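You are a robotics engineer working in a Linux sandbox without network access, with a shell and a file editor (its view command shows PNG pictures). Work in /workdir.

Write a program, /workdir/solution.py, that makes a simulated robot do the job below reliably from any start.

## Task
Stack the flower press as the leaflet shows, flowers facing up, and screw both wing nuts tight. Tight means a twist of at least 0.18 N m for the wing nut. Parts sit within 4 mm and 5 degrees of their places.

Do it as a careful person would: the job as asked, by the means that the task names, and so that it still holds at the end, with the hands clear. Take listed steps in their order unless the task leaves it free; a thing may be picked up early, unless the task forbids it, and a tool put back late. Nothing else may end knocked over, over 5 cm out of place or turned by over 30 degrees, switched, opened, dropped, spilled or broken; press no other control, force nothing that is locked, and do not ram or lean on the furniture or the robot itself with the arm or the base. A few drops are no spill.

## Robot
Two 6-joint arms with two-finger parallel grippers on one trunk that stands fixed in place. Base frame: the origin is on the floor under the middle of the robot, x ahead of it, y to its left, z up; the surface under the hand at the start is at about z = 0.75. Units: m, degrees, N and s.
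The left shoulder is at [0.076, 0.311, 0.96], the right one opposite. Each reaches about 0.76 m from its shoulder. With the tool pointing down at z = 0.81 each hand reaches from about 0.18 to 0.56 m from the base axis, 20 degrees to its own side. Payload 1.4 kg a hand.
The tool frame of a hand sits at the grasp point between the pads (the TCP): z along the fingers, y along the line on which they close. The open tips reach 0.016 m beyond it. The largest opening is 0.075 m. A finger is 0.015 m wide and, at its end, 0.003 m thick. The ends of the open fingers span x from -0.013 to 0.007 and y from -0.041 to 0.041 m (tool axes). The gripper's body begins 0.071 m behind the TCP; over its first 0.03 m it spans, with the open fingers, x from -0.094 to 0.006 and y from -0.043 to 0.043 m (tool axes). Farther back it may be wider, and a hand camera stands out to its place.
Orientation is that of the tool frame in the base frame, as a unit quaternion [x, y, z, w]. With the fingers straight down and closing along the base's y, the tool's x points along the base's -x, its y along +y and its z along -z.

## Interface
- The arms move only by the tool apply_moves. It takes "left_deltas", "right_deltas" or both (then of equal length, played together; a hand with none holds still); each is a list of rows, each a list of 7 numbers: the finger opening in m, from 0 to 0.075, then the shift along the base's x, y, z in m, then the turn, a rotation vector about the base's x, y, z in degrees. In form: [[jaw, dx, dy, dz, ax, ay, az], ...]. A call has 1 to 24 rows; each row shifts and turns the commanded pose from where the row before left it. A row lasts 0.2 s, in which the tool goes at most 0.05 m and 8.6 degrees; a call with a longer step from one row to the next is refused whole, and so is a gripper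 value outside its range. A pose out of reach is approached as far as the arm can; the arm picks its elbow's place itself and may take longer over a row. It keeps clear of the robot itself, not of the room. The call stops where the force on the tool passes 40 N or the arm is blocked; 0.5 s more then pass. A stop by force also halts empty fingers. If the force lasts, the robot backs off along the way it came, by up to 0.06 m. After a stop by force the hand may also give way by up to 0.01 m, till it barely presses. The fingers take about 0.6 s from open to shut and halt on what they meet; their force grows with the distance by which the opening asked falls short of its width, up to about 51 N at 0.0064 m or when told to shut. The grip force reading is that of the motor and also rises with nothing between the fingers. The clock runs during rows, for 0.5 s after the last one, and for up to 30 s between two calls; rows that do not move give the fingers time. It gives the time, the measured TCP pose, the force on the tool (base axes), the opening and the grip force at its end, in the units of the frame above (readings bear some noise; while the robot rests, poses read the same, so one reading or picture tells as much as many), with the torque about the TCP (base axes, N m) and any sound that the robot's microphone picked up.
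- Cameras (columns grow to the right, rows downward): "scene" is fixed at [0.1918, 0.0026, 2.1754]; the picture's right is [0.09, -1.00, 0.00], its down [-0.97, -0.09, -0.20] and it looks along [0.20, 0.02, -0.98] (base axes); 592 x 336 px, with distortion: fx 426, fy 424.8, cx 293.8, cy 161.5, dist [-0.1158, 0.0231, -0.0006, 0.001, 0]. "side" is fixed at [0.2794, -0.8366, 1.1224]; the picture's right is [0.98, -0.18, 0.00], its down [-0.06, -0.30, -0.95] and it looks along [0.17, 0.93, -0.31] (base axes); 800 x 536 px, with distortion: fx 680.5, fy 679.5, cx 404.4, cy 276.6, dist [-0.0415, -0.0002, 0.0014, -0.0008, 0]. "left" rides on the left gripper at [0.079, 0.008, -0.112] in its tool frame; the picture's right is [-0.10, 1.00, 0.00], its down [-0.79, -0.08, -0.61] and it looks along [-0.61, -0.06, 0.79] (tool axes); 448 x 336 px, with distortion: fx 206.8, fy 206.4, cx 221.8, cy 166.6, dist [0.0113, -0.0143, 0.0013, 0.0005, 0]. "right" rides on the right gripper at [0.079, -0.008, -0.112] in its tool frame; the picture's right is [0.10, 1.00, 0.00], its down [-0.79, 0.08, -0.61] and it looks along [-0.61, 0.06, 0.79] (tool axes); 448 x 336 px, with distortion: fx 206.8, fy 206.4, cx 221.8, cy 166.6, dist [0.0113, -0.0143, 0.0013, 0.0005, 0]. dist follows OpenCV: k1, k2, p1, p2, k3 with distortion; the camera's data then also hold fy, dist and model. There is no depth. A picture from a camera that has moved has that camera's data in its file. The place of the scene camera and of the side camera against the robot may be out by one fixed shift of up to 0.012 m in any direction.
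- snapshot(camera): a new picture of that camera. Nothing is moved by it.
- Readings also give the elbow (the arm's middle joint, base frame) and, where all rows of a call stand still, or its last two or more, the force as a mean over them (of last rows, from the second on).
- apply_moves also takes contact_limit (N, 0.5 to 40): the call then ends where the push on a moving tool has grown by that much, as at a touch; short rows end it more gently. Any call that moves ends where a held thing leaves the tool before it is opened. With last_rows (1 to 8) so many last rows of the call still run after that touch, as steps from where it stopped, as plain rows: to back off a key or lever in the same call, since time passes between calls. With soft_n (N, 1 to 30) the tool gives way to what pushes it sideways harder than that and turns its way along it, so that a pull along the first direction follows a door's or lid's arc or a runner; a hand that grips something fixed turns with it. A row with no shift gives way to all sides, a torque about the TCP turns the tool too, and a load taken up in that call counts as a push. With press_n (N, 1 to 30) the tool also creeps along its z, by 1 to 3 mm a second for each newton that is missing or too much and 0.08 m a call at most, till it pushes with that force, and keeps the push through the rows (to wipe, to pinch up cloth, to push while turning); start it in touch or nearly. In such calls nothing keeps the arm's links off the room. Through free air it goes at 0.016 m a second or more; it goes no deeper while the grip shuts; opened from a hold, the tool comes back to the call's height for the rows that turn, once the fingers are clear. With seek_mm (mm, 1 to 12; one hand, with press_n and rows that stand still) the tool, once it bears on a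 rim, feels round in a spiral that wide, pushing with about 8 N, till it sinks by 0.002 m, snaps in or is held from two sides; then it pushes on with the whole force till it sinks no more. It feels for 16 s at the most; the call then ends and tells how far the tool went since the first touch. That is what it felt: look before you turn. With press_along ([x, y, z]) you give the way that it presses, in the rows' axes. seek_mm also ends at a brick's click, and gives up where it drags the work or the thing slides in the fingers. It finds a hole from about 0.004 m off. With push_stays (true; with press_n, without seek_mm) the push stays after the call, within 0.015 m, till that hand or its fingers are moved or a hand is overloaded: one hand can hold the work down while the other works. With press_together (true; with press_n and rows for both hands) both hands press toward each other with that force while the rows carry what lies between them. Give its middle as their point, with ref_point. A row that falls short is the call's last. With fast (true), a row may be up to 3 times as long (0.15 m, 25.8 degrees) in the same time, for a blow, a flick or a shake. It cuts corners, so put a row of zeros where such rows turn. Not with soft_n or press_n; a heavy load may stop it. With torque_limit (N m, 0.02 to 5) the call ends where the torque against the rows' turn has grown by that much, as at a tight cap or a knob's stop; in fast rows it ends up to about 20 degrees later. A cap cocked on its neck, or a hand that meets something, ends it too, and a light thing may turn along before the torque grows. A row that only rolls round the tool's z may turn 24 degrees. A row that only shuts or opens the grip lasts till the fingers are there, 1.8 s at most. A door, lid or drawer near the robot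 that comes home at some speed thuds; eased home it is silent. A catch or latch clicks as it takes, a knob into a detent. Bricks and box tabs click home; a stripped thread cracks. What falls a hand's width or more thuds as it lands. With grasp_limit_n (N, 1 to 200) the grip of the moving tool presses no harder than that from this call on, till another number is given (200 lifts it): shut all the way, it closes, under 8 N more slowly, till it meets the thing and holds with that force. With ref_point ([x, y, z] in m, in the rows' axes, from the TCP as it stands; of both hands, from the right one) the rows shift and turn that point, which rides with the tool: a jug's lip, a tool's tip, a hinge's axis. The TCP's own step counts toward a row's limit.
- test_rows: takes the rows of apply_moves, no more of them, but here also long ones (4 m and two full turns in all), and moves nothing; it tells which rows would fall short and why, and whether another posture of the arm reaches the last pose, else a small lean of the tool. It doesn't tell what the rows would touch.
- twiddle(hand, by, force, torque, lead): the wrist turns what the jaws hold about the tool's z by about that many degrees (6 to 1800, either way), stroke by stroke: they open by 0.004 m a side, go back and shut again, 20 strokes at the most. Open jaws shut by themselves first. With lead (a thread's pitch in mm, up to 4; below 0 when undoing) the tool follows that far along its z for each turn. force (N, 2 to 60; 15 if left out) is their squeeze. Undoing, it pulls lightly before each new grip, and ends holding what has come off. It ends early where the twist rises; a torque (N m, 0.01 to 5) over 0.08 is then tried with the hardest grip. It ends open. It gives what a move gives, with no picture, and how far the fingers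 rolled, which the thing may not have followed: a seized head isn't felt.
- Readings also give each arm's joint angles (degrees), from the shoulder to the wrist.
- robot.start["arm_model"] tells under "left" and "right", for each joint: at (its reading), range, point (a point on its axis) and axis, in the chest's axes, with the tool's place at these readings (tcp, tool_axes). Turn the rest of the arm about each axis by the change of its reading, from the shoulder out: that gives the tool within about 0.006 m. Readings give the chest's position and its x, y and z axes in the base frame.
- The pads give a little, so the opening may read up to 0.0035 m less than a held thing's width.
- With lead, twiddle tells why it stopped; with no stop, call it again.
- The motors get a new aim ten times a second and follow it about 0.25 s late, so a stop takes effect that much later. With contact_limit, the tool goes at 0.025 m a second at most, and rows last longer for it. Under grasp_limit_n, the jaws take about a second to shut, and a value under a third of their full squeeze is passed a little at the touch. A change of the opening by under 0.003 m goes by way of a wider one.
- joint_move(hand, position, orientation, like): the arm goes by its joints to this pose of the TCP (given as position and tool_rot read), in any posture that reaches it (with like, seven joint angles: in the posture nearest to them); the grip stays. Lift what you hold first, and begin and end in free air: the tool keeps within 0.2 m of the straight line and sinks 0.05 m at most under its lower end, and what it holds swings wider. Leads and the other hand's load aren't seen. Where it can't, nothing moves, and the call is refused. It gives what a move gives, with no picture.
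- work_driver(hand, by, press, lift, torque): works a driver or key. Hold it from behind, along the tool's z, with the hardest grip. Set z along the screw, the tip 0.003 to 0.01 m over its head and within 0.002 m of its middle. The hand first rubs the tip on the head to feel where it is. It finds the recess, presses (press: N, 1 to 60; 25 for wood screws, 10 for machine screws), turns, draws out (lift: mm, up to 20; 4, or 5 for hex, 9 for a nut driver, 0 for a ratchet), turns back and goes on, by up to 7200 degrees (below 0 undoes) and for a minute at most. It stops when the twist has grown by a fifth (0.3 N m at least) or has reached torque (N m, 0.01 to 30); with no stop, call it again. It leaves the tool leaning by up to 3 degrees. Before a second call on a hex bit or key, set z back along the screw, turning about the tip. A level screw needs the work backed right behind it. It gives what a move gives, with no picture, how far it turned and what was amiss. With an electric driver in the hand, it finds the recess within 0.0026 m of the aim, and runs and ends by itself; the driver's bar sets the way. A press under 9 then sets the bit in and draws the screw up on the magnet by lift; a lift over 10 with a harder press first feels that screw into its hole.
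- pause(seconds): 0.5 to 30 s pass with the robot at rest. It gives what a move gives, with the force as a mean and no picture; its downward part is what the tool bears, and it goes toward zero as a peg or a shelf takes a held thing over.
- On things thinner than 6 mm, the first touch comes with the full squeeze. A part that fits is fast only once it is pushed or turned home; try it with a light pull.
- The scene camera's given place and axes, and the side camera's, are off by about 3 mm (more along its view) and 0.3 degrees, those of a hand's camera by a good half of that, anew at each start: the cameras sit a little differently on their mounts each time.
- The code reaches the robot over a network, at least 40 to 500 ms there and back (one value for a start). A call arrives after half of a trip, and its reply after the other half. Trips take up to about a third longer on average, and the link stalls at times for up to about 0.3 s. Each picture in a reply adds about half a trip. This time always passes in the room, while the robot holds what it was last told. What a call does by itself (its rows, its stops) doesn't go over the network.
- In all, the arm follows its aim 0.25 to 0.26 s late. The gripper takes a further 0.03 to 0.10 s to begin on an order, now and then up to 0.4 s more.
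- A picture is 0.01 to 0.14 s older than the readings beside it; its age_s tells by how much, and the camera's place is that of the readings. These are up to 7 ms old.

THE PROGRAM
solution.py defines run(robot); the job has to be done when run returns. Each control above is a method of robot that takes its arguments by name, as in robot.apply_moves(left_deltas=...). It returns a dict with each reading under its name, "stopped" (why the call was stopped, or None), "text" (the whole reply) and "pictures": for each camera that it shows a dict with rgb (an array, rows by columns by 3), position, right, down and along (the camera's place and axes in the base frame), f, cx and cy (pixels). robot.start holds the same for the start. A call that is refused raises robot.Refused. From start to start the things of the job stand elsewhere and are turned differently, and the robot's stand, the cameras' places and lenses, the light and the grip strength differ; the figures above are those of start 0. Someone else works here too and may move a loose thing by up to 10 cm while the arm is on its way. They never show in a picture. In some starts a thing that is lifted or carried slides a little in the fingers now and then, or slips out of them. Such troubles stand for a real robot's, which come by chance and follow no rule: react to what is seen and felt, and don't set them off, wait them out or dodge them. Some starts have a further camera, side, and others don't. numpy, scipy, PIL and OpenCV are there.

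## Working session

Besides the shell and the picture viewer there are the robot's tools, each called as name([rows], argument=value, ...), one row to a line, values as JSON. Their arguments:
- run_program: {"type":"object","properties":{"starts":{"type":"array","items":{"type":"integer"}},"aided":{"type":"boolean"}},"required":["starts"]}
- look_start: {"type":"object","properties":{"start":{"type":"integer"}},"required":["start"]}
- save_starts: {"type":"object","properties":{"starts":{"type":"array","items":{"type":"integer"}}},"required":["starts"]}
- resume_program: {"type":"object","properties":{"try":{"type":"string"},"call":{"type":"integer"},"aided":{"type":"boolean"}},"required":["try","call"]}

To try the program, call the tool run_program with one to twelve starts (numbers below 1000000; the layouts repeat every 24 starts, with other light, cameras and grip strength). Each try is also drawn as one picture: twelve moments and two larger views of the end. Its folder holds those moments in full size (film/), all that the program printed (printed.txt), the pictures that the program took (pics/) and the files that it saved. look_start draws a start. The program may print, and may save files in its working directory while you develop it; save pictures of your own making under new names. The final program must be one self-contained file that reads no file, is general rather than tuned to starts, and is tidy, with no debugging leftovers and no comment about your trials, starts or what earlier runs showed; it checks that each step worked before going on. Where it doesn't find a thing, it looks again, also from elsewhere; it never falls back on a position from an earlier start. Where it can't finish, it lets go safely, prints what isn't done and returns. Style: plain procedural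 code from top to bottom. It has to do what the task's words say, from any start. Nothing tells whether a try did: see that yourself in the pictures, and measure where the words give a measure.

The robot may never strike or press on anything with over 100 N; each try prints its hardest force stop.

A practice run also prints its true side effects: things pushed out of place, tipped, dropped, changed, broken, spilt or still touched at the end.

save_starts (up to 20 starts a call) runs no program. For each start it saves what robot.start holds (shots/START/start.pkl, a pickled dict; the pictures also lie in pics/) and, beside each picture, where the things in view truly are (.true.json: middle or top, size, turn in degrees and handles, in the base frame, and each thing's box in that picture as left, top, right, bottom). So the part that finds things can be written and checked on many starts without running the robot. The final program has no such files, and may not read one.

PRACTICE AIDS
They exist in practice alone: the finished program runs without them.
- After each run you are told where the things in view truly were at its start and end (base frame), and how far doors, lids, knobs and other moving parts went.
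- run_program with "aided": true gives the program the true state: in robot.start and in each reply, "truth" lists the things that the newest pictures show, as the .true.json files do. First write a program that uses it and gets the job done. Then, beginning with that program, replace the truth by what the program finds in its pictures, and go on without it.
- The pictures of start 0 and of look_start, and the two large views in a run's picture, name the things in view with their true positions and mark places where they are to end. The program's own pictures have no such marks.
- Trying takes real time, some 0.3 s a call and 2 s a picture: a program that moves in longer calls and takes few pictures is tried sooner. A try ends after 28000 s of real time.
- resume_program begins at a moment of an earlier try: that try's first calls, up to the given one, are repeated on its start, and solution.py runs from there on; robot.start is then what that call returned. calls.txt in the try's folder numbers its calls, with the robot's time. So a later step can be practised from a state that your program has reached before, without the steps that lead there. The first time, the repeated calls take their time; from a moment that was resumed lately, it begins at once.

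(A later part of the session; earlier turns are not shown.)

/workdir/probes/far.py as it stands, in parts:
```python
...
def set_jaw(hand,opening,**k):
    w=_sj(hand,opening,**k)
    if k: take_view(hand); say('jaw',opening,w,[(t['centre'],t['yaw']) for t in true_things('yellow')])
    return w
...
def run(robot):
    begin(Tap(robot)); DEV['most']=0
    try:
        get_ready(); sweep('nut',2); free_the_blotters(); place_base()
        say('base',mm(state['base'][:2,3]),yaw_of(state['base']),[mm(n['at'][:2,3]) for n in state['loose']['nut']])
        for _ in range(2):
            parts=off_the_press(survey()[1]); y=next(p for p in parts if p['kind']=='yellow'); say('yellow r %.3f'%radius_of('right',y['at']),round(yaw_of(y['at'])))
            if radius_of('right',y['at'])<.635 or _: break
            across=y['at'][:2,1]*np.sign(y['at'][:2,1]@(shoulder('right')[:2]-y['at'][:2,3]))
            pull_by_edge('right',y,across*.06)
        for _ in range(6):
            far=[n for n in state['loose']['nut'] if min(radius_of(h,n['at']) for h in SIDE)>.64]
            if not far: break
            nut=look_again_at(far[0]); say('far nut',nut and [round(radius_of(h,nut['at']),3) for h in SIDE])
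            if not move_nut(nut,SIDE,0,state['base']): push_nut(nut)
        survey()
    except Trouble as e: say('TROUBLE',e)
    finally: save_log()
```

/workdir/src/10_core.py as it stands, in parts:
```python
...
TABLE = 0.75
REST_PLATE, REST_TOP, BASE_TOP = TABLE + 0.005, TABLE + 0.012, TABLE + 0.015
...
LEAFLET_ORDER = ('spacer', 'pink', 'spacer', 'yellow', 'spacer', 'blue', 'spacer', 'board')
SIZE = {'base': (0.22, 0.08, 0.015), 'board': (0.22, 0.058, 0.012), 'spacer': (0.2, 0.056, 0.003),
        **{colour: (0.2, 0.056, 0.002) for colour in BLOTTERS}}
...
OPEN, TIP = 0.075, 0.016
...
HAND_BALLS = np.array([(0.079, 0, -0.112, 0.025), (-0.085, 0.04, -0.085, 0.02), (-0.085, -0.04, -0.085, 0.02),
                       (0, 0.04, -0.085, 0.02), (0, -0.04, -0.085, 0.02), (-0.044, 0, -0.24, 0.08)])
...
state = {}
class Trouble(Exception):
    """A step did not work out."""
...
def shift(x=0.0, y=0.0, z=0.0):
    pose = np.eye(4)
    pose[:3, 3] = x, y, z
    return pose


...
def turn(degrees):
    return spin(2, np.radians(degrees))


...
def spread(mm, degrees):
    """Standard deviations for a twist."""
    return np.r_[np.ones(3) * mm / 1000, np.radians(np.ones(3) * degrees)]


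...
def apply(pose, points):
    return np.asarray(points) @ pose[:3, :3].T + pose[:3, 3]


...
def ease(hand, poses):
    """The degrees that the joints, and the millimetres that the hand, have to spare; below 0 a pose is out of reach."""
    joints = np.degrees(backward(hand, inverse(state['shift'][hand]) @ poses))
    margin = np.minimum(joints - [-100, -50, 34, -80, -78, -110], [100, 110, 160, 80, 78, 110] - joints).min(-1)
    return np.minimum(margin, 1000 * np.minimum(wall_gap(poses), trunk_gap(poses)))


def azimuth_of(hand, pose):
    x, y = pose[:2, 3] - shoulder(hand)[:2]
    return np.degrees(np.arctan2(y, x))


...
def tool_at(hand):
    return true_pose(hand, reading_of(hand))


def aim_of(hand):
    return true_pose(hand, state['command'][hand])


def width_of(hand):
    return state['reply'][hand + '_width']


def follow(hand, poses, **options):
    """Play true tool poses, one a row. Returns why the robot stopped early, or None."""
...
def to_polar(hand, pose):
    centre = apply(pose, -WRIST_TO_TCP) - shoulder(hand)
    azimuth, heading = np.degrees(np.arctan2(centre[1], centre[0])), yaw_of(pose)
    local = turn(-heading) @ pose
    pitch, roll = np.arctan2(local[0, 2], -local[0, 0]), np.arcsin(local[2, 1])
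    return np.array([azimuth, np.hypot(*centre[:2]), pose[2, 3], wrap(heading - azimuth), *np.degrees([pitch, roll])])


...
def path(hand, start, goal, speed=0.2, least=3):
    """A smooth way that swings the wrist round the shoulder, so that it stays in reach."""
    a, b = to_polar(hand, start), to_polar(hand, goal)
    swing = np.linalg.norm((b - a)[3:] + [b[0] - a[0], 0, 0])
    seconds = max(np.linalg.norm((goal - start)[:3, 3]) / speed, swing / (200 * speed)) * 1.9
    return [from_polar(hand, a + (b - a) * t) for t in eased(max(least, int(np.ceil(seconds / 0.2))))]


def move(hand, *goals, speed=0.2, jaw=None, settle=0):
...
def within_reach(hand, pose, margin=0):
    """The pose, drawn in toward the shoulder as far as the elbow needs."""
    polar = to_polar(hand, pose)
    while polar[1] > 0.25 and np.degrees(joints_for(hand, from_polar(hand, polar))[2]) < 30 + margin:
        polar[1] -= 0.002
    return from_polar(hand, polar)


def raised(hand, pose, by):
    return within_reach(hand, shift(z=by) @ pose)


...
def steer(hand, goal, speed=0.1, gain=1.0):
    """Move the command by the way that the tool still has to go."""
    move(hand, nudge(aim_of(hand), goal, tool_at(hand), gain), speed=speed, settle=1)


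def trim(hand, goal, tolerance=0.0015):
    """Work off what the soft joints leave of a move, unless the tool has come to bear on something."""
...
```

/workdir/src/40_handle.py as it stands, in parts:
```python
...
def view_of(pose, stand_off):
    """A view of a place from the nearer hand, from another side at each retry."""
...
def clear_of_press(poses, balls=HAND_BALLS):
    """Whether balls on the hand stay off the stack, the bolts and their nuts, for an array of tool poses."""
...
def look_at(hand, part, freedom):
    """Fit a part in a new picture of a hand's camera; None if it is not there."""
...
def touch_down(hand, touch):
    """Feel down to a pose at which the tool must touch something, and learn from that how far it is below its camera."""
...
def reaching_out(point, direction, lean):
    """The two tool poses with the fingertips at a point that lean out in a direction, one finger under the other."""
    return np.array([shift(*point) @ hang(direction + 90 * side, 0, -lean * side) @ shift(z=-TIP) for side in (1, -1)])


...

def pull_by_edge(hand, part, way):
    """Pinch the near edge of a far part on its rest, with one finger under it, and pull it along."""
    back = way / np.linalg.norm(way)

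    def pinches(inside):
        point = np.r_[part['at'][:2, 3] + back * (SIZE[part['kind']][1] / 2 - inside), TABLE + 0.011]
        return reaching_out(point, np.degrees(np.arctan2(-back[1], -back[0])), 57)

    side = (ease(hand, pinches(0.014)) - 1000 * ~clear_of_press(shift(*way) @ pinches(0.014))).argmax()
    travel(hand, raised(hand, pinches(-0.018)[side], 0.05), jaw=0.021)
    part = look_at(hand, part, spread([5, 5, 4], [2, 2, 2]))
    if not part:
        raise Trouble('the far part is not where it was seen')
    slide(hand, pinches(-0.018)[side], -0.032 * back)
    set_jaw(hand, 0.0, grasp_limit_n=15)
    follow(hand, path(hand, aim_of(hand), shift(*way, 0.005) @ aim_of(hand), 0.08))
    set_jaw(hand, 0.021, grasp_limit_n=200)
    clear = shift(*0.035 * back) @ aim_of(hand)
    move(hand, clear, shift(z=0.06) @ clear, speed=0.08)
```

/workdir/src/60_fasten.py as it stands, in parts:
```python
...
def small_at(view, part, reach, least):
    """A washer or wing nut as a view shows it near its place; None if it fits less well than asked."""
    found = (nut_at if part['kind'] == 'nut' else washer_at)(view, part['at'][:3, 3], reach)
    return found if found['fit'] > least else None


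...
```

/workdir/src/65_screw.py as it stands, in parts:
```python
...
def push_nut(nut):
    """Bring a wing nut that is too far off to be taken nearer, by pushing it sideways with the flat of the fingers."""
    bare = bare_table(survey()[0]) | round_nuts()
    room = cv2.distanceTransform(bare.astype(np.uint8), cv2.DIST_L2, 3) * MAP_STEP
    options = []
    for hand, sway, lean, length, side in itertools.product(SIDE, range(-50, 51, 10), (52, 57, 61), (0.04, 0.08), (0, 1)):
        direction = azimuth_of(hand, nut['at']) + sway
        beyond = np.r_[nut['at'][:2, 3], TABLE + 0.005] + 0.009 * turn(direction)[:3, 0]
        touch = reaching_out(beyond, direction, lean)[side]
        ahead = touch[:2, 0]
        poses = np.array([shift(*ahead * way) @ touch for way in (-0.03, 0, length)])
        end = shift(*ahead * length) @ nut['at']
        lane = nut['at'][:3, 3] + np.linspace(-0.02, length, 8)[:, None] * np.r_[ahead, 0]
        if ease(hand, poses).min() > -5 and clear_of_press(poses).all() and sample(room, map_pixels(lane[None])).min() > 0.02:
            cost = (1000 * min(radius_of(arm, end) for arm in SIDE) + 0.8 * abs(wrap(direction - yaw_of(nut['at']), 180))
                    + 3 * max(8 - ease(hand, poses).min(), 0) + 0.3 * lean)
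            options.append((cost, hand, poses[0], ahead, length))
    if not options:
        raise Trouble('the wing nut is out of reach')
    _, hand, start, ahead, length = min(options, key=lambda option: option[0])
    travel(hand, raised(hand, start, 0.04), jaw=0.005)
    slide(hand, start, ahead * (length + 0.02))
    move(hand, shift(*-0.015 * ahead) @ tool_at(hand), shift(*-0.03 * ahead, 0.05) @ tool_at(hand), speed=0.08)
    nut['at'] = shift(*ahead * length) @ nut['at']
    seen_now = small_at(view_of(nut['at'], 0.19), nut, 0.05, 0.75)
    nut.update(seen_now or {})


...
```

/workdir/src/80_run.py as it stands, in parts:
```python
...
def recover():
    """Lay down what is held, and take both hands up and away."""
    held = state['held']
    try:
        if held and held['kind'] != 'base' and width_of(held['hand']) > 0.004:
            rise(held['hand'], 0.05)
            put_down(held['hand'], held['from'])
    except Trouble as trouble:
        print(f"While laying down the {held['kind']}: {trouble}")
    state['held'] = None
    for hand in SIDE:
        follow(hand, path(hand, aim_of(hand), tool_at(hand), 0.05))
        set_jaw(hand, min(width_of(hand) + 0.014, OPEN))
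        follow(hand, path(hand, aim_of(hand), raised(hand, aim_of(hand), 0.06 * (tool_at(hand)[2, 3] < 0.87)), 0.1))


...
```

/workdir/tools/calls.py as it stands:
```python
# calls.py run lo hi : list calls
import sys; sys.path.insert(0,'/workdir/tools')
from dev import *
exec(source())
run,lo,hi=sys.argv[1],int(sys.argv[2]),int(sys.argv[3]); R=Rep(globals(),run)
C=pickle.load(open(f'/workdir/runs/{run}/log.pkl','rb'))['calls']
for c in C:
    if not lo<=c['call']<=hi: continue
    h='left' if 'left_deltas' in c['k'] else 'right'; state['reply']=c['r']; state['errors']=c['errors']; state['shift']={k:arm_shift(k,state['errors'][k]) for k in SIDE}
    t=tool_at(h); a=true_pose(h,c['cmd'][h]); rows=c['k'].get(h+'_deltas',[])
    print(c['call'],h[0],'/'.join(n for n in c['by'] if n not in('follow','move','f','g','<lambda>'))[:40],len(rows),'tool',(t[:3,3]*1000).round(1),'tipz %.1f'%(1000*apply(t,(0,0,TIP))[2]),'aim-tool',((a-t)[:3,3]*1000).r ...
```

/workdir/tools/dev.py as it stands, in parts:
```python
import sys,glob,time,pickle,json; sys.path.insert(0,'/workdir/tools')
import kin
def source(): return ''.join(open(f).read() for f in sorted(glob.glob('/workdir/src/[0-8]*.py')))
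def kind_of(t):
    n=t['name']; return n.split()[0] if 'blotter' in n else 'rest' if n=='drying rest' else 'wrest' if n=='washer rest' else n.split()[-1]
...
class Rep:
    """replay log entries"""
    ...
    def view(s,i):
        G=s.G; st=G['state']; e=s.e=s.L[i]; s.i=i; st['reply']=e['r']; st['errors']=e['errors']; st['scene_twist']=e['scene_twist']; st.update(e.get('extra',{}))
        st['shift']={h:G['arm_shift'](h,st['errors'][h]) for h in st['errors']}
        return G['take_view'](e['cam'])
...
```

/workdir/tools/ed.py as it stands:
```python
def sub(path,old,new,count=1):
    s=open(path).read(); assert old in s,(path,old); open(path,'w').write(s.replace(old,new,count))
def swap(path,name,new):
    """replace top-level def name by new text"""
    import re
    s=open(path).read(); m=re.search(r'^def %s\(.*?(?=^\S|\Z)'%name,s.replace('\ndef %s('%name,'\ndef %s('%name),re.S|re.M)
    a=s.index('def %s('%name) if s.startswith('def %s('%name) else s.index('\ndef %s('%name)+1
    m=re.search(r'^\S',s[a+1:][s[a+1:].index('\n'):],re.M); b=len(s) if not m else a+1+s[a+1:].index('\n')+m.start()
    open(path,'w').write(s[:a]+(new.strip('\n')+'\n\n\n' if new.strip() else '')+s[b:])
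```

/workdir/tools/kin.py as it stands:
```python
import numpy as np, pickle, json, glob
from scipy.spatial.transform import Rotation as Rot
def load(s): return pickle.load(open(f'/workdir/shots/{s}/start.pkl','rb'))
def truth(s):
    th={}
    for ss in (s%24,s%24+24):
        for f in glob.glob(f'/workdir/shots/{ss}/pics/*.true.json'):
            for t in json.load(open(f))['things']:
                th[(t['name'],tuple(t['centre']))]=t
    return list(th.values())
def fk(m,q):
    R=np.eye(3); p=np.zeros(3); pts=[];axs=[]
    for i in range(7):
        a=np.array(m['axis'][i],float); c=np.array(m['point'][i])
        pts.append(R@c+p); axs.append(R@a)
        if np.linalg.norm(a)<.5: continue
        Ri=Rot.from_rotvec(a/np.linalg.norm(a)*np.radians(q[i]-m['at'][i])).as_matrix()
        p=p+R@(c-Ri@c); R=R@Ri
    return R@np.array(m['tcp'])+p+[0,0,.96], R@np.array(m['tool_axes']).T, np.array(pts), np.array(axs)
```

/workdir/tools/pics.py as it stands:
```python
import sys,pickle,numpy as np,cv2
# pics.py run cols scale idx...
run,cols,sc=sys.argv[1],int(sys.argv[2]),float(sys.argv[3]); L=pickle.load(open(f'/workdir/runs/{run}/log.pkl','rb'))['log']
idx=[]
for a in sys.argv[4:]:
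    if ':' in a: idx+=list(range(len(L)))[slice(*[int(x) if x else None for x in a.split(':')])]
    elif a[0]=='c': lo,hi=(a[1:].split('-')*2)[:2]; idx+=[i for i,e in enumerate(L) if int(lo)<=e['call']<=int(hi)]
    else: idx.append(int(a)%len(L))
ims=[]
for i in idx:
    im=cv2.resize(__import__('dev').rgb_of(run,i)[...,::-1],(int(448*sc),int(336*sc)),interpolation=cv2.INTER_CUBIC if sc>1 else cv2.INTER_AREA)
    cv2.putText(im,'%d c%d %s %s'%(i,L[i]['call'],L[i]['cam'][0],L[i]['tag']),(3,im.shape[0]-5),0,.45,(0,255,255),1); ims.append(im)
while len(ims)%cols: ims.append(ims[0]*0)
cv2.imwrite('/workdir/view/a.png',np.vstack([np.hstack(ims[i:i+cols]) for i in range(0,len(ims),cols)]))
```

```bash
cd /workdir; ls -l --time-style=full-iso runs/033_start3*/film.png runs/033_start3*/say.txt | cut -c30-; cat > /tmp/e3.py <<'E'
import sys; sys.path.insert(0,'/workdir/tools')
from ed import *
H,S='src/40_handle.py','src/65_screw.py'
swap(H,'pull_by_edge','''
def pull_by_edge(hand, part, way):
    """Pinch the near edge of a far part on its rest, with one finger under it, and pull it along."""
    back = way / np.linalg.norm(way)

    def pinches(inside):
        point = np.r_[part['at'][:2, 3] + back * (SIZE[part['kind']][1] / 2 - inside), REST_TOP + 0.002]
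        return np.concatenate([reaching_out(point, np.degrees(np.arctan2(-back[1], -back[0])), lean) for lean in (48, 52)])

    choice = (np.minimum(ease(hand, pinches(0.016)), 5) - 1000 * ~clear_of_press(shift(*way) @ pinches(0.016))).argmax()
    travel(hand, raised(hand, pinches(-0.01)[choice], 0.05), jaw=0.028)
    part = look_at(hand, part, spread([5, 5, 4], [2, 2, 2]))
    if not part:
        raise Trouble('the far part is not where it was seen')
    for pose in (shift(z=0.015) @ pinches(-0.01)[choice], pinches(-0.01)[choice], pinches(0.013)[choice]):
        steer(hand, pose, speed=0.06)
        trim(hand, pose, 0.002)
    set_jaw(hand, 0.0, grasp_limit_n=15)
    follow(hand, path(hand, aim_of(hand), shift(*way, 0.002) @ aim_of(hand), 0.08))
    set_jaw(hand, 0.028, grasp_limit_n=200)
    clear = shift(*0.03 * back) @ aim_of(hand)
    move(hand, clear, shift(z=0.06) @ clear, speed=0.08)
''')
sub(S,"""        beyond = np.r_[nut['at'][:2, 3], TABLE + 0.005] + 0.009 * turn(direction)[:3, 0]
        touch = reaching_out(beyond, direction, lean)[side]
        ahead = touch[:2, 0]
        poses = np.array([shift(*ahead * way) @ touch for way in (-0.03, 0, length)])
""","""        out = turn(direction)[:3, 0]
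        touch = reaching_out(np.r_[nut['at'][:2, 3], TABLE + 0.005] + 0.005 * out, direction, lean)[side]
        ahead = 0.97 * touch[:2, 0] - 0.24 * out[:2]
        poses = np.array([shift(*way) @ touch for way in (-0.028 * touch[:2, 0], (0, 0), length * ahead)])
""")
sub(S,"range(-50, 51, 10), (52, 57, 61)","range(-50, 51, 5), (50, 56, 61)")
sub(S,"options.append((cost, hand, poses[0], ahead, length))","options.append((cost, hand, poses[0], poses[2][:2, 3] - poses[0][:2, 3]))")
sub(S,"""    _, hand, start, ahead, length = min(options, key=lambda option: option[0])
    travel(hand, raised(hand, start, 0.04), jaw=0.005)
    slide(hand, start, ahead * (length + 0.02))
    move(hand, shift(*-0.015 * ahead) @ tool_at(hand), shift(*-0.03 * ahead, 0.05) @ tool_at(hand), speed=0.08)
    nut['at'] = shift(*ahead * length) @ nut['at']
    seen_now = small_at(view_of(nut['at'], 0.19), nut, 0.05, 0.75)
    nut.update(seen_now or {})
""","""    _, hand, start, way = min(options, key=lambda option: option[0])
    travel(hand, raised(hand, start, 0.04), jaw=0.005)
    slide(hand, start, way)
    clear = tool_at(hand) @ shift(-0.015)
    move(hand, clear, raised(hand, clear, 0.05), speed=0.08)
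    nut['at'] = shift(*0.7 * way) @ nut['at']
    nut.update(small_at(view_of(nut['at'], 0.19), nut, 0.05, 0.75) or {})
""")
E
python3 /tmp/e3.py; python3 - <<'E'
import sys; sys.path.insert(0,'/workdir/tools')
from dev import *
exec(source())
for run in ('033_start32','033_start36'):
    R=Rep(globals(),run); i=max(i for i,e in enumerate(R.L) if e['cam']=='scene' and e['call']<(125 if run[-1]=='6' else 999)); v=R.view(i); nut=max(state['loose']['nut'],key=lambda n:n['at'][0,3])
    state['stack']=list(LEAFLET_ORDER)
    def survey(): return v,[]
    def travel(*a,**k): pass
    def slide(hand,start,way): print(hand,to_polar(hand,start)[3:].round(),way.round(3),ease(hand,start),ease(hand,shift(*way)@start)); raise KeyError
    try: push_nut(nut)
    except (KeyError,Trouble) as e: print(e)
E
```

```text
138 1970-01-01 00:00:00.000000000 +0000 runs/033_start32/film.png
469 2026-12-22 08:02:34.720730317 +0000 runs/033_start32/say.txt
984 1970-01-01 00:00:00.000000000 +0000 runs/033_start36/film.png
811 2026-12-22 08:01:39.408728410 +0000 runs/033_start36/say.txt
506 1970-01-01 00:00:00.000000000 +0000 runs/033_start37/film.png
817 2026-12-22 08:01:23.520727863 +0000 runs/033_start37/say.txt
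533 1970-01-01 00:00:00.000000000 +0000 runs/033_start38/film.png
867 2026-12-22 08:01:45.320728614 +0000 runs/033_start38/say.txt
the wing nut is out of reach
left [ 58.   0. -61.] [-0.09  -0.058] 13.256847660029536 31.365975804629343
```

```bash
cd /workdir; sed -i 's/, 0) + 0.3 \* lean)/, 0) + 3 * lean)/' src/65_screw.py; python3 - <<'E'
import sys; sys.path.insert(0,'/workdir/tools')
from dev import *
exec(source())
R=Rep(globals(),'033_start32'); v=R.view(len(R.L)-1); nut=[n for n in state['loose']['nut'] if n['at'][0,3]>.7][0]
hand='left'
for stack in ([],list(LEAFLET_ORDER)):
 state['stack']=stack
 for lean in (58,61,63):
    for side in (0,):
      o=[]
      for sway in (5,10,15):
        d=azimuth_of(hand,nut['at'])+sway; out=turn(d)[:3,0]; t=reaching_out(np.r_[nut['at'][:2,3],TABLE+.005]+.005*out,d,lean)[side]; a=.97*t[:2,0]-.24*out[:2]
        P=np.array([shift(*w)@t for w in(-.028*t[:2,0],(0,0),.04*a,.08*a)])
        o.append((ease(hand,P).round().tolist(),clear_of_press(P).astype(int).tolist()))
      print(' ',lean,side,o)
print(apply(P[2],HAND_BALLS[:,:3]).round(3))
E
```

```text
  58 0 [([-8.0, -9.0, 1.0, 6.0], [1, 1, 1, 1]), ([0.0, -4.0, -1.0, -2.0], [1, 1, 1, 1]), ([5.0, -3.0, -7.0, -20.0], [1, 1, 1, 1])]
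  61 0 [([-0.0, -1.0, 7.0, 10.0], [1, 1, 0, 0]), ([6.0, 2.0, 5.0, 4.0], [1, 0, 0, 1]), ([10.0, 3.0, 1.0, -7.0], [0, 0, 1, 1])]
  63 0 [([3.0, 3.0, 9.0, 13.0], [1, 0, 0, 0]), ([9.0, 5.0, 7.0, 7.0], [1, 0, 0, 1]), ([12.0, 6.0, 4.0, -2.0], [0, 0, 0, 1])]
  58 0 [([-8.0, -9.0, 1.0, 6.0], [1, 1, 1, 1]), ([0.0, -4.0, -1.0, -2.0], [1, 1, 1, 1]), ([5.0, -3.0, -7.0, -20.0], [1, 1, 1, 1])]
  61 0 [([-0.0, -1.0, 7.0, 10.0], [1, 1, 0, 0]), ([6.0, 2.0, 5.0, 4.0], [1, 0, 0, 1]), ([10.0, 3.0, 1.0, -7.0], [0, 0, 1, 1])]
  63 0 [([3.0, 3.0, 9.0, 13.0], [1, 0, 0, 0]), ([9.0, 5.0, 7.0, 7.0], [1, 0, 0, 1]), ([12.0, 6.0, 4.0, -2.0], [0, 0, 0, 1])]
[[ 0.615 -0.082  0.813]
 [ 0.641  0.08   0.765]
 [ 0.677  0.076  0.836]
 [ 0.63  -0.004  0.765]
 [ 0.666 -0.009  0.836]
 [ 0.517  0.055  0.871]]
```

```bash
cd /workdir; sed -i 's/(50, 56, 61)/(50, 54, 58, 60)/; s/ease(hand, poses).min() > -5/ease(hand, poses).min() > -7/' src/65_screw.py; tools/build.sh probes/far.py
```

```text
2283 solution.py
```

run_program(starts=[32,37,38], aided=true)

```text
start 32: the program ran to its end; ended at 448 s after 193 calls; force stops 0; side effects: none; picture: runs/034_start32/film.png
truly, at the start (base frame, m): press base middle [0.604, 0.035, 0.778], turned -87.0 degrees; corrugated spacer middle [0.407, 0.251, 0.763], turned -85.0 degrees; pink flower blotter middle [0.574, -0.213, 0.763], turned -83.0 degrees; corrugated spacer middle [0.494, 0.259, 0.763], turned -85.0 degrees; yellow flower blotter middle [0.747, -0.192, 0.763], turned -83.0 degrees; corrugated spacer middle [0.58, 0.267, 0.763], turned -85.0 degrees; blue flower blotter middle [0.488, -0.224, 0.763], turned -83.0 degrees; corrugated spacer middle [0.667, 0.276, 0.763], turned -85.0 degrees; press board middle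 [0.487, -0.209, 0.77], turned -109.0 degrees; washer middle [0.4, 0.104, 0.764], turned -71.0 degrees; washer middle [0.417, 0.055, 0.764], turned -71.0 degrees; wing nut middle [0.745, 0.022, 0.758], turned 161.0 degrees; wing nut middle [0.485, 0.014, 0.758], turned 68.0 degrees; drying rest middle [0.537, 0.263, 0.756], turned -85.0 degrees
truly, at the end (base frame, m): press base middle [0.48, 0.016, 0.778], turned -103.0 degrees; corrugated spacer middle [0.407, 0.251, 0.763], turned -85.0 degrees; pink flower blotter middle [0.522, -0.224, 0.763], turned -83.0 degrees; corrugated spacer middle [0.494, 0.259, 0.763], turned -85.0 degrees; yellow flower blotter middle [0.709, -0.2, 0.763], turned -82.0 degrees; corrugated spacer middle [0.58, 0.267, 0.763], turned -85.0 degrees; blue flower blotter middle [0.442, -0.235, 0.763], turned -89.0 degrees; corrugated spacer middle [0.667, 0.276, 0.763], turned -85.0 degrees; press board middle [0.563, -0.447, 0.756], turned -174.0 degrees; washer middle [0.4, 0.104, 0.764], turned -71.0 degrees; washer middle [0.417, 0.055, 0.764], turned -71.0 degrees; wing nut middle [0.722, -0.066, 0.758], turned 151.0 degrees; wing nut middle [0.397, -0.158, 0.758], turned 2.0 degrees

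start 37: the program ran to its end; ended at 300 s after 120 calls; force stops 1, the hardest at 40 N; side effects: none; picture: runs/034_start37/film.png
truly, at the start (base frame, m): press base middle [0.634, -0.024, 0.778], turned -79.0 degrees; corrugated spacer middle [0.441, 0.224, 0.763], turned -81.0 degrees; pink flower blotter middle [0.614, -0.33, 0.763], turned -111.0 degrees; corrugated spacer middle [0.527, 0.237, 0.763], turned -81.0 degrees; yellow flower blotter middle [0.777, -0.392, 0.763], turned -111.0 degrees; corrugated spacer middle [0.613, 0.25, 0.763], turned -81.0 degrees; blue flower blotter middle [0.533, -0.299, 0.77], turned -111.0 degrees; corrugated spacer middle [0.699, 0.263, 0.763], turned -81.0 degrees; press board middle [0.532, -0.368, 0.769], turned 56.0 degrees; washer middle [0.444, 0.031, 0.764], turned -117.0 degrees; washer middle [0.421, -0.016, 0.764], turned -117.0 degrees; wing nut middle [0.516, -0.087, 0.758], turned -30.0 degrees; wing nut middle [0.498, -0.147, 0.758], turned 64.0 degrees; washer rest middle [0.433, 0.007, 0.756], turned -117.0 degrees; drying rest middle [0.57, 0.243, 0.756], turned -81.0 degrees
truly, at the end (base frame, m): press base middle [0.416, -0.171, 0.778], turned -89.0 degrees; corrugated spacer middle [0.441, 0.224, 0.763], turned -81.0 degrees; pink flower blotter middle [0.614, -0.33, 0.763], turned -111.0 degrees; corrugated spacer middle [0.527, 0.237, 0.763], turned -81.0 degrees; yellow flower blotter middle [0.777, -0.392, 0.763], turned -111.0 degrees; corrugated spacer middle [0.613, 0.25, 0.763], turned -81.0 degrees; blue flower blotter middle [0.533, -0.299, 0.763], turned -111.0 degrees; corrugated spacer middle [0.699, 0.263, 0.763], turned -81.0 degrees; press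 board middle [0.543, -0.532, 0.756], turned 18.0 degrees; washer middle [0.444, 0.031, 0.764], turned -117.0 degrees; washer middle [0.421, -0.016, 0.764], turned -117.0 degrees; wing nut middle [0.516, -0.087, 0.758], turned -30.0 degrees; wing nut middle [0.498, -0.147, 0.758], turned 64.0 degrees; drying rest middle [0.655, -0.345, 0.756], turned -111.0 degrees; drying rest middle [0.57, 0.243, 0.756], turned -81.0 degrees

start 38: the program ran to its end; ended at 339 s after 142 calls; force stops 0; side effects: none; picture: runs/034_start38/film.png
truly, at the start (base frame, m): press base middle [0.589, -0.072, 0.778], turned -172.0 degrees; corrugated spacer middle [0.455, 0.238, 0.763], turned -111.0 degrees; pink flower blotter middle [0.552, -0.34, 0.763], turned -106.0 degrees; corrugated spacer middle [0.536, 0.206, 0.763], turned -111.0 degrees; yellow flower blotter middle [0.719, -0.388, 0.763], turned -106.0 degrees; corrugated spacer middle [0.617, 0.175, 0.763], turned -111.0 degrees; blue flower blotter middle [0.468, -0.316, 0.763], turned -106.0 degrees; corrugated spacer middle [0.698, 0.143, 0.763], turned -111.0 degrees; press board middle [0.498, -0.387, 0.77], turned -18.0 degrees; washer middle [0.419, 0.026, 0.764], turned -101.0 degrees; washer middle [0.409, -0.025, 0.764], turned -101.0 degrees; wing nut middle [0.648, -0.186, 0.758], turned -119.0 degrees; wing nut middle [0.38, -0.121, 0.758], turned 124.0 degrees; washer rest middle [0.414, 0.0, 0.756], turned -101.0 degrees; drying rest middle [0.594, -0.352, 0.756], turned -106.0 degrees; drying rest middle [0.576, 0.191, 0.756], turned -111.0 degrees
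truly, at the end (base frame, m): press base middle [0.487, -0.054, 0.778], turned -96.0 degrees; corrugated spacer middle [0.455, 0.238, 0.763], turned -111.0 degrees; pink flower blotter middle [0.498, -0.325, 0.763], turned -107.0 degrees; corrugated spacer middle [0.536, 0.206, 0.763], turned -111.0 degrees; yellow flower blotter middle [0.68, -0.378, 0.763], turned -107.0 degrees; corrugated spacer middle [0.617, 0.175, 0.763], turned -111.0 degrees; blue flower blotter middle [0.414, -0.3, 0.763], turned -107.0 degrees; corrugated spacer middle [0.698, 0.143, 0.763], turned -111.0 degrees; press board middle [0.501, -0.506, 0.756], turned -18.0 degrees; washer middle [0.419, 0.026, 0.764], turned -101.0 degrees; washer middle [0.409, -0.025, 0.764], turned -101.0 degrees; wing nut middle [0.648, -0.186, 0.758], turned -119.0 degrees; wing nut middle [0.38, -0.121, 0.758], turned 124.0 degrees; drying rest middle [0.539, -0.338, 0.756], turned -106.0 degrees
```

```bash
cd /workdir; for s in 32 37 38; do echo == $s; grep -v "checkpoint\|look right board" runs/034_start$s/say.txt | cut -c1-150 | sed -n '/base \[/,$p'; done
```

```text
== 32
[144 323s] base [479.0, 15.1] -102.65703270730648 [[746.5, 20.5], [400.0, -160.0]]
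[148 335s] yellow r 0.696 97
[148 335s] edge [0.6, 0.9, 1.0, 0.2] [-59.5, -7.6]
[151 344s] look right yellow ('1.00', [1.3, 2.8, -0.6, -0.51, 0.0, 0.03])
[157 354s] jaw 0.0 0.001 [([0.764, -0.189, 0.771], -83.0)]
[160 358s] jaw 0.028 0.0279 [([0.709, -0.2, 0.763], -82.0)]
[164 370s] yellow r 0.657 98
[167 379s] small left nut ('0.96', [746.5, 20.5, 758.0], 162, [1.5, -1.5, -8.5, 1.0])
[167 379s] far nut [np.float64(0.741), np.float64(0.758)]
[181 413s] slid left [ 96.   0. -60.] [-41.0, -99.2] miss [6.6, -4.3, 1.3]
[187 434s] small right nut ('0.92', [722.3, -64.4, 758.0], 144, [0.3, 1.6, -8.5, -7.0])
[189 438s] small right nut ('0.94', [722.8, -67.4, 758.0], 144, [0.8, -1.4, -8.5, -7.0])
[189 438s] far nut [np.float64(0.758), np.float64(0.702)]
[193 446s] TROUBLE the wing nut is out of reach
== 37
[107 270s] base [416.4, -172.3] -89.28465844049089 [[517.5, -87.0], [497.5, -150.5]]
[110 277s] yellow r 0.724 69
[110 277s] edge [0.5, -2.1, 1.0, 0.1] [-56.1, 21.4]
[113 287s] look right yellow ('0.99', [2.0, 0.8, 1.6, -0.74, 0.26, 0.11])
[120 298s] STOP stopped in row 4 (right hand): the force on the tool passed its limit at 40 N (the readings are from after the stop); the commanded po
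[120 300s] TROUBLE the right arm was stopped: stopped in row 4 (right hand): the force on the tool passed its limit at 40 N (the readings are from aft
== 38
[120 294s] base [485.2, -55.1] 84.29703235851149 [[648.0, -187.0], [381.5, -120.5]]
[123 300s] yellow r 0.664 74
[123 300s] edge [-1.0, -2.0, 1.0, -0.1] [-57.7, 16.6]
[126 310s] look right yellow ('1.00', [0.6, -2.0, 0.4, -0.31, 0.29, -0.03])
[134 322s] jaw 0.0 0.0015 [([0.737, -0.392, 0.771], -108.0)]
[137 326s] jaw 0.028 0.0281 [([0.68, -0.378, 0.763], -107.0)]
[141 337s] yellow r 0.624 73
```

```bash
cd /workdir; python3 tools/calls.py 034_start37 112 121 | cut -c1-165; python3 tools/calls.py 034_start38 125 137 | cut -c1-165; python3 tools/pics.py 034_start38 2 1.4 c134-137 ; python3 - <<'E'
import pickle,sys
sys.path.insert(0,'tools')
from dev import kind_of
for run in ('034_start38','034_start32'):
    L=pickle.load(open(f'runs/{run}/log.pkl','rb'))['log']
    for e in [e for e in L if e['tag'] in('set_jaw','look_at')][-3:]:
        print(e['call'],e['tag'],[(kind_of(t),t['centre'],t['yaw'],t.get('tilt')) for t in e['truth'] if kind_of(t) in('rest','yellow') and t['centre'][1]<0])
E
```

```text
112 r travel/pull_by_edge/pull_by_edge/run/<mo 9 tool [ 731.  -377.2  830.1] tipz 819.4 aim-tool [-0.1  0.9 -5.4] yaw -110.4 [ 0.2 47.9] w 0.0281 F [-1.9, 0.6, 0.9] 
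114 r steer/pull_by_edge/pull_by_edge/run/<mod 8 tool [ 731.4 -374.   789.3] tipz 778.6 aim-tool [-0.7  0.7 -5. ] yaw -110.7 [ 0.2 48.2] w 0.0281 F [-0.1, 0.1, 0.5] 
115 r steer/pull_by_edge/pull_by_edge/run/<mod 4 tool [ 731.3 -374.1  777.5] tipz 766.8 aim-tool [-1.2  0.6 -7.8] yaw -111.4 [-0.3 48.2] w 0.0281 F [-0.2, -0.2, 0.8]
116 r steer/trim/pull_by_edge/pull_by_edge/run 4 tool [ 731.9 -376.1  777.2] tipz 766.5 aim-tool [-2.2  2.5 -9.7] yaw -111.5 [-0.2 48.2] w 0.0281 F [3.7, 0.1, -0.2] 
117 r steer/trim/pull_by_edge/pull_by_edge/run 4 tool [ 732.2 -373.2  776.4] tipz 765.8 aim-tool [ -3.3   1.1 -10.9] yaw -111.0 [-0.2 48.4] w 0.0281 F [-0.7, 0.3, 2.
118 r steer/trim/pull_by_edge/pull_by_edge/run 4 tool [ 732.1 -373.8  776.3] tipz 765.6 aim-tool [ -4.3   0.9 -12.1] yaw -111.2 [-0.3 48.4] w 0.0279 F [-1.7, -0.4, 1
119 r steer/trim/pull_by_edge/pull_by_edge/run 4 tool [ 731.9 -374.6  776.5] tipz 765.8 aim-tool [ -5.1   1.4 -13.6] yaw -110.6 [ 0.2 48.2] w 0.0281 F [-2.9, 0.1, 1.
120 r steer/pull_by_edge/pull_by_edge/run/<mod 5 tool [ 739.6 -376.7  778.7] tipz 768.1 aim-tool [  7.5  -4.3 -17.6] yaw -110.7 [ 0.1 48.4] w 0.0281 F [0.7, 0.5, 0.4
125 r travel/pull_by_edge/pull_by_edge/run/<mo 9 tool [ 670.2 -377.1  827.1] tipz 816.4 aim-tool [-0.1  0.9 -2.4] yaw 72.9 [  0.6 -48.2] w 0.0279 F [-0.1, 0.1, 0.3] 
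127 r steer/pull_by_edge/pull_by_edge/run/<mod 7 tool [ 670.2 -376.2  788.3] tipz 777.5 aim-tool [ 1.8  0.9 -1. ] yaw 73.8 [ -0.1 -47.7] w 0.0279 F [-2.1, -1.0, 0.6]
128 r steer/trim/pull_by_edge/pull_by_edge/run 4 tool [ 672.7 -375.7  791.2] tipz 780.5 aim-tool [ 0.8  0.4 -2.7] yaw 74.3 [ -0.3 -48.1] w 0.0279 F [-2.0, 0.1, 0.7] 
129 r steer/pull_by_edge/pull_by_edge/run/<mod 4 tool [ 673.1 -377.6  775.8] tipz 765.1 aim-tool [-0.2  1.8 -3.8] yaw 74.1 [ -0.1 -48.3] w 0.0279 F [1.3, 0.0, 1.0] 
130 r steer/trim/pull_by_edge/pull_by_edge/run 4 tool [ 673.  -375.7  775.2] tipz 764.5 aim-tool [-0.9  1.1 -4. ] yaw 74.1 [  0.2 -48.2] w 0.0279 F [-1.3, -0.4, 1.6]
131 r steer/pull_by_edge/pull_by_edge/run/<mod 5 tool [ 694.2 -380.3  774.4] tipz 763.7 aim-tool [-0.8 -1.1 -3.8] yaw 74.0 [ -0.2 -47.9] w 0.0279 F [-2.4, 0.0, 0.3] 
132 r steer/trim/pull_by_edge/pull_by_edge/run 4 tool [ 694.7 -383.   774.7] tipz 764.0 aim-tool [-1.3 -0.2 -3.8] yaw 73.8 [  0. -48.] w 0.0279 F [3.6, -0.3, -0.8] 
133 r set_jaw/set_jaw/pull_by_edge/pull_by_edg 1 tool [ 706.8 -385.5  791.1] tipz 781.1 aim-tool [-13.4   2.2 -20.2] yaw 73.6 [ -0.2 -51.5] w 0.0015 F [1.1, 0.5, 2.3
135 r pull_by_edge/pull_by_edge/run/<module>/_ 8 tool [ 652.2 -369.8  794.7] tipz 784.9 aim-tool [-16.5   3.2 -21.8] yaw 73.6 [  0.6 -52.2] w 0.0011 F [3.1, 0.3, 1.5
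136 r set_jaw/set_jaw/pull_by_edge/pull_by_edg 1 tool [ 643.6 -369.5  784.7] tipz 774.3 aim-tool [ -7.9   2.9 -11.8] yaw 73.8 [ -0.  -49.3] w 0.0281 F [1.6, -0.6, 0.
126 look_at [('yellow', [0.719, -0.388, 0.763], -106.0, 0), ('rest', [0.594, -0.352, 0.756], -106.0, 0)]
134 set_jaw [('yellow', [0.737, -0.392, 0.771], -108.0, 31), ('rest', [0.594, -0.352, 0.756], -106.0, 0)]
137 set_jaw [('yellow', [0.68, -0.378, 0.763], -107.0, 0), ('rest', [0.539, -0.338, 0.756], -106.0, 0)]
151 look_at [('yellow', [0.747, -0.192, 0.763], -83.0, 0), ('rest', [0.617, -0.208, 0.756], -83.0, 0)]
157 set_jaw [('yellow', [0.764, -0.189, 0.771], -83.0, 29), ('rest', [0.617, -0.208, 0.756], -83.0, 0)]
160 set_jaw [('yellow', [0.709, -0.2, 0.763], -82.0, 0), ('rest', [0.565, -0.219, 0.756], -83.0, 0)]
```

View /workdir/view/a.png

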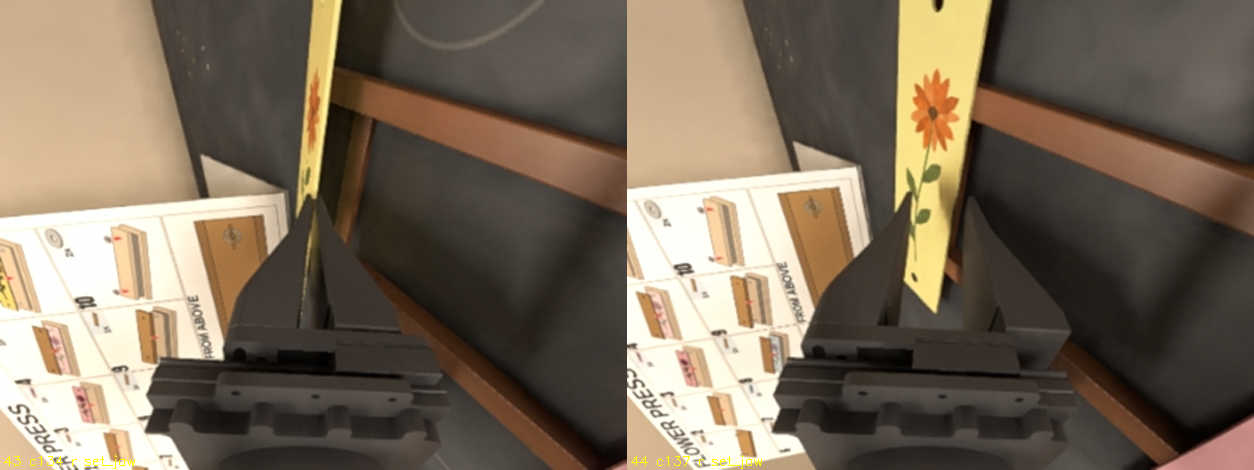

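```bash
cd /workdir; cat > /tmp/e4.py <<'E'
import sys; sys.path.insert(0,'/workdir/tools')
from ed import *
H,S,R,A='src/40_handle.py','src/65_screw.py','src/80_run.py','src/45_arrange.py'
swap(H,'pull_by_edge','''
def carry_by_edge(hand, part, way):
    """Pinch the near edge of a far part on its rest, with one finger under it, and lay it down nearer."""
    back, opening = way / np.linalg.norm(way), 0.028

    def pinches(inside, lift):
        point = np.r_[part['at'][:2, 3] + back * (SIZE[part['kind']][1] / 2 - inside), REST_TOP + 0.001 + lift]
        return np.concatenate([reaching_out(point, np.degrees(np.arctan2(-back[1], -back[0])), lean) for lean in (48, 52)])

    choice = (np.minimum(ease(hand, pinches(0.016, 0)), 5) - 1000 * ~clear_of_press(shift(*way) @ pinches(0, 0))).argmax()
    travel(hand, raised(hand, pinches(-0.015, 0)[choice], 0.05), jaw=opening)
    part = look_at(hand, part, spread([5, 5, 4], [2, 2, 2]))
    if not part:
        raise Trouble('the far part is not where it was seen')
    touch_down(hand, pinches(-0.018, 0)[choice])
    move(hand, pinches(-0.012, 0.018)[choice], speed=0.06, settle=1)
    for inside in (-0.012, 0.013):
        steer(hand, pinches(inside, 0.004)[choice], speed=0.06)
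        trim(hand, pinches(inside, 0.004)[choice], 0.0025)
    if set_jaw(hand, 0.0, grasp_limit_n=15) < 0.0005:
        raise Trouble(f"the fingers missed the {part['kind']}")
    lifted = pinches(0.022, 0.05)[choice]
    move(hand, within_reach(hand, lifted), shift(*way) @ lifted, shift(*way, -0.027) @ lifted, speed=0.08, settle=1)
    set_jaw(hand, opening, grasp_limit_n=200)
    move(hand, *(shift(*way) @ pinches(*stop)[choice] for stop in ((0.01, 0.002), (-0.022, 0.002), (-0.022, 0.06))), speed=0.08)
''')
sub(A,"pull_by_edge","carry_by_edge")
sub(R,"set_jaw(hand, min(width_of(hand) + 0.014, OPEN))","set_jaw(hand, min(width_of(hand) + 0.014, OPEN), grasp_limit_n=200)")
E
python3 /tmp/e4.py; sed -i 's/pull_by_edge/carry_by_edge/g; s/across\*.06/across*.035/' probes/far.py; sed -i "s/if radius_of('right',y\['at'\])<.635 or _: break/if radius_of('right',y['at'])<.635 or _==2: break/; s/for _ in range(2):/for _ in range(3):/" probes/far.py; tools/build.sh probes/far.py
```

```text
2286 solution.py
```

run_program(starts=[32,37], aided=true)

```text
start 32: the program ran to its end; ended at 394 s after 170 calls; force stops 0; side effects: pr blotter yellow is still touched; picture: runs/035_start32/film.png
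truly, at the start (base frame, m): press base middle [0.604, 0.035, 0.778], turned -87.0 degrees; corrugated spacer middle [0.407, 0.251, 0.763], turned -85.0 degrees; pink flower blotter middle [0.574, -0.213, 0.763], turned -83.0 degrees; corrugated spacer middle [0.494, 0.259, 0.763], turned -85.0 degrees; yellow flower blotter middle [0.747, -0.192, 0.763], turned -83.0 degrees; corrugated spacer middle [0.58, 0.267, 0.763], turned -85.0 degrees; blue flower blotter middle [0.488, -0.224, 0.763], turned -83.0 degrees; corrugated spacer middle [0.667, 0.276, 0.763], turned -85.0 degrees; press board middle [0.487, -0.209, 0.77], turned -109.0 degrees; washer middle [0.4, 0.104, 0.764], turned -71.0 degrees; washer middle [0.417, 0.055, 0.764], turned -71.0 degrees; wing nut middle [0.745, 0.022, 0.758], turned 161.0 degrees; wing nut middle [0.485, 0.014, 0.758], turned 68.0 degrees; drying rest middle [0.537, 0.263, 0.756], turned -85.0 degrees
truly, at the end (base frame, m): press base middle [0.487, 0.014, 0.778], turned -97.0 degrees; corrugated spacer middle [0.407, 0.251, 0.763], turned -85.0 degrees; pink flower blotter middle [0.574, -0.213, 0.763], turned -83.0 degrees; corrugated spacer middle [0.494, 0.259, 0.763], turned -85.0 degrees; yellow flower blotter middle [0.757, -0.191, 0.763], turned -83.0 degrees; corrugated spacer middle [0.58, 0.267, 0.763], turned -85.0 degrees; blue flower blotter middle [0.488, -0.224, 0.763], turned -83.0 degrees; corrugated spacer middle [0.667, 0.276, 0.763], turned -85.0 degrees; press board middle [0.534, -0.448, 0.756], turned 180.0 degrees; washer middle [0.4, 0.104, 0.764], turned -71.0 degrees; washer middle [0.417, 0.055, 0.764], turned -71.0 degrees; wing nut middle [0.745, 0.022, 0.758], turned 161.0 degrees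; wing nut middle [0.396, -0.138, 0.758], turned -5.0 degrees; drying rest middle [0.617, -0.208, 0.756], turned -83.0 degrees; flower press leaflet middle [0.906, -0.046, 0.883], turned -89.0 degrees; washer rest middle [0.408, 0.08, 0.756], turned -71.0 degrees

start 37: the program ran to its end; ended at 204 s after 69 calls; force stops 0; side effects: none; picture: runs/035_start37/film.png
truly, at the start (base frame, m): press base middle [0.634, -0.024, 0.778], turned -79.0 degrees; corrugated spacer middle [0.441, 0.224, 0.763], turned -81.0 degrees; pink flower blotter middle [0.614, -0.33, 0.763], turned -111.0 degrees; corrugated spacer middle [0.527, 0.237, 0.763], turned -81.0 degrees; yellow flower blotter middle [0.777, -0.392, 0.763], turned -111.0 degrees; corrugated spacer middle [0.613, 0.25, 0.763], turned -81.0 degrees; blue flower blotter middle [0.533, -0.299, 0.77], turned -111.0 degrees; corrugated spacer middle [0.699, 0.263, 0.763], turned -81.0 degrees; press board middle [0.532, -0.368, 0.769], turned 56.0 degrees; washer middle [0.444, 0.031, 0.764], turned -117.0 degrees; washer middle [0.421, -0.016, 0.764], turned -117.0 degrees; wing nut middle [0.516, -0.087, 0.758], turned -30.0 degrees; wing nut middle [0.498, -0.147, 0.758], turned 64.0 degrees; washer rest middle [0.433, 0.007, 0.756], turned -117.0 degrees; drying rest middle [0.57, 0.243, 0.756], turned -81.0 degrees
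truly, at the end (base frame, m): press base middle [0.634, -0.024, 0.778], turned -79.0 degrees; corrugated spacer middle [0.441, 0.224, 0.763], turned -81.0 degrees; pink flower blotter middle [0.614, -0.33, 0.763], turned -111.0 degrees; corrugated spacer middle [0.527, 0.237, 0.763], turned -81.0 degrees; yellow flower blotter middle [0.777, -0.392, 0.763], turned -111.0 degrees; corrugated spacer middle [0.613, 0.25, 0.763], turned -81.0 degrees; blue flower blotter middle [0.533, -0.299, 0.77], turned -111.0 degrees; corrugated spacer middle [0.699, 0.263, 0.763], turned -81.0 degrees; press board middle [0.532, -0.368, 0.769], turned 56.0 degrees; washer middle [0.444, 0.031, 0.764], turned -117.0 degrees; washer middle [0.421, -0.016, 0.764], turned -117.0 degrees; wing nut middle [0.516, -0.087, 0.758], turned -30.0 degrees; wing nut middle [0.498, -0.147, 0.758], turned 64.0 degrees; drying rest middle [0.655, -0.345, 0.756], turned -111.0 degrees; drying rest middle [0.57, 0.243, 0.756], turned -81.0 degrees
```

```bash
cd /workdir; for s in 32 37; do echo == $s; grep -v "checkpoint\|look right board" runs/035_start$s/say.txt | cut -c1-150 | sed -n '/base \[/,$p'; done
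```

```text
== 32
[150 351s] base [486.0, 13.3] -96.7601588616542 [[746.5, 21.0], [399.4, -140.0]]
[154 364s] yellow r 0.696 97
[154 364s] edge [0.5, 0.9, 1.0, 0.2] [-34.7, -4.4]
[157 374s] look right yellow ('1.00', [2.0, 2.9, -0.9, -0.46, 0.05, -0.05])
[163 383s] touch right excess -2.5 lag [3.6, -1.0, 13.1]
[170 394s] jaw 0.0 0.0001 [([0.757, -0.191, 0.763], -83.0)]
[170 394s] TROUBLE the fingers missed the yellow
== 37
```

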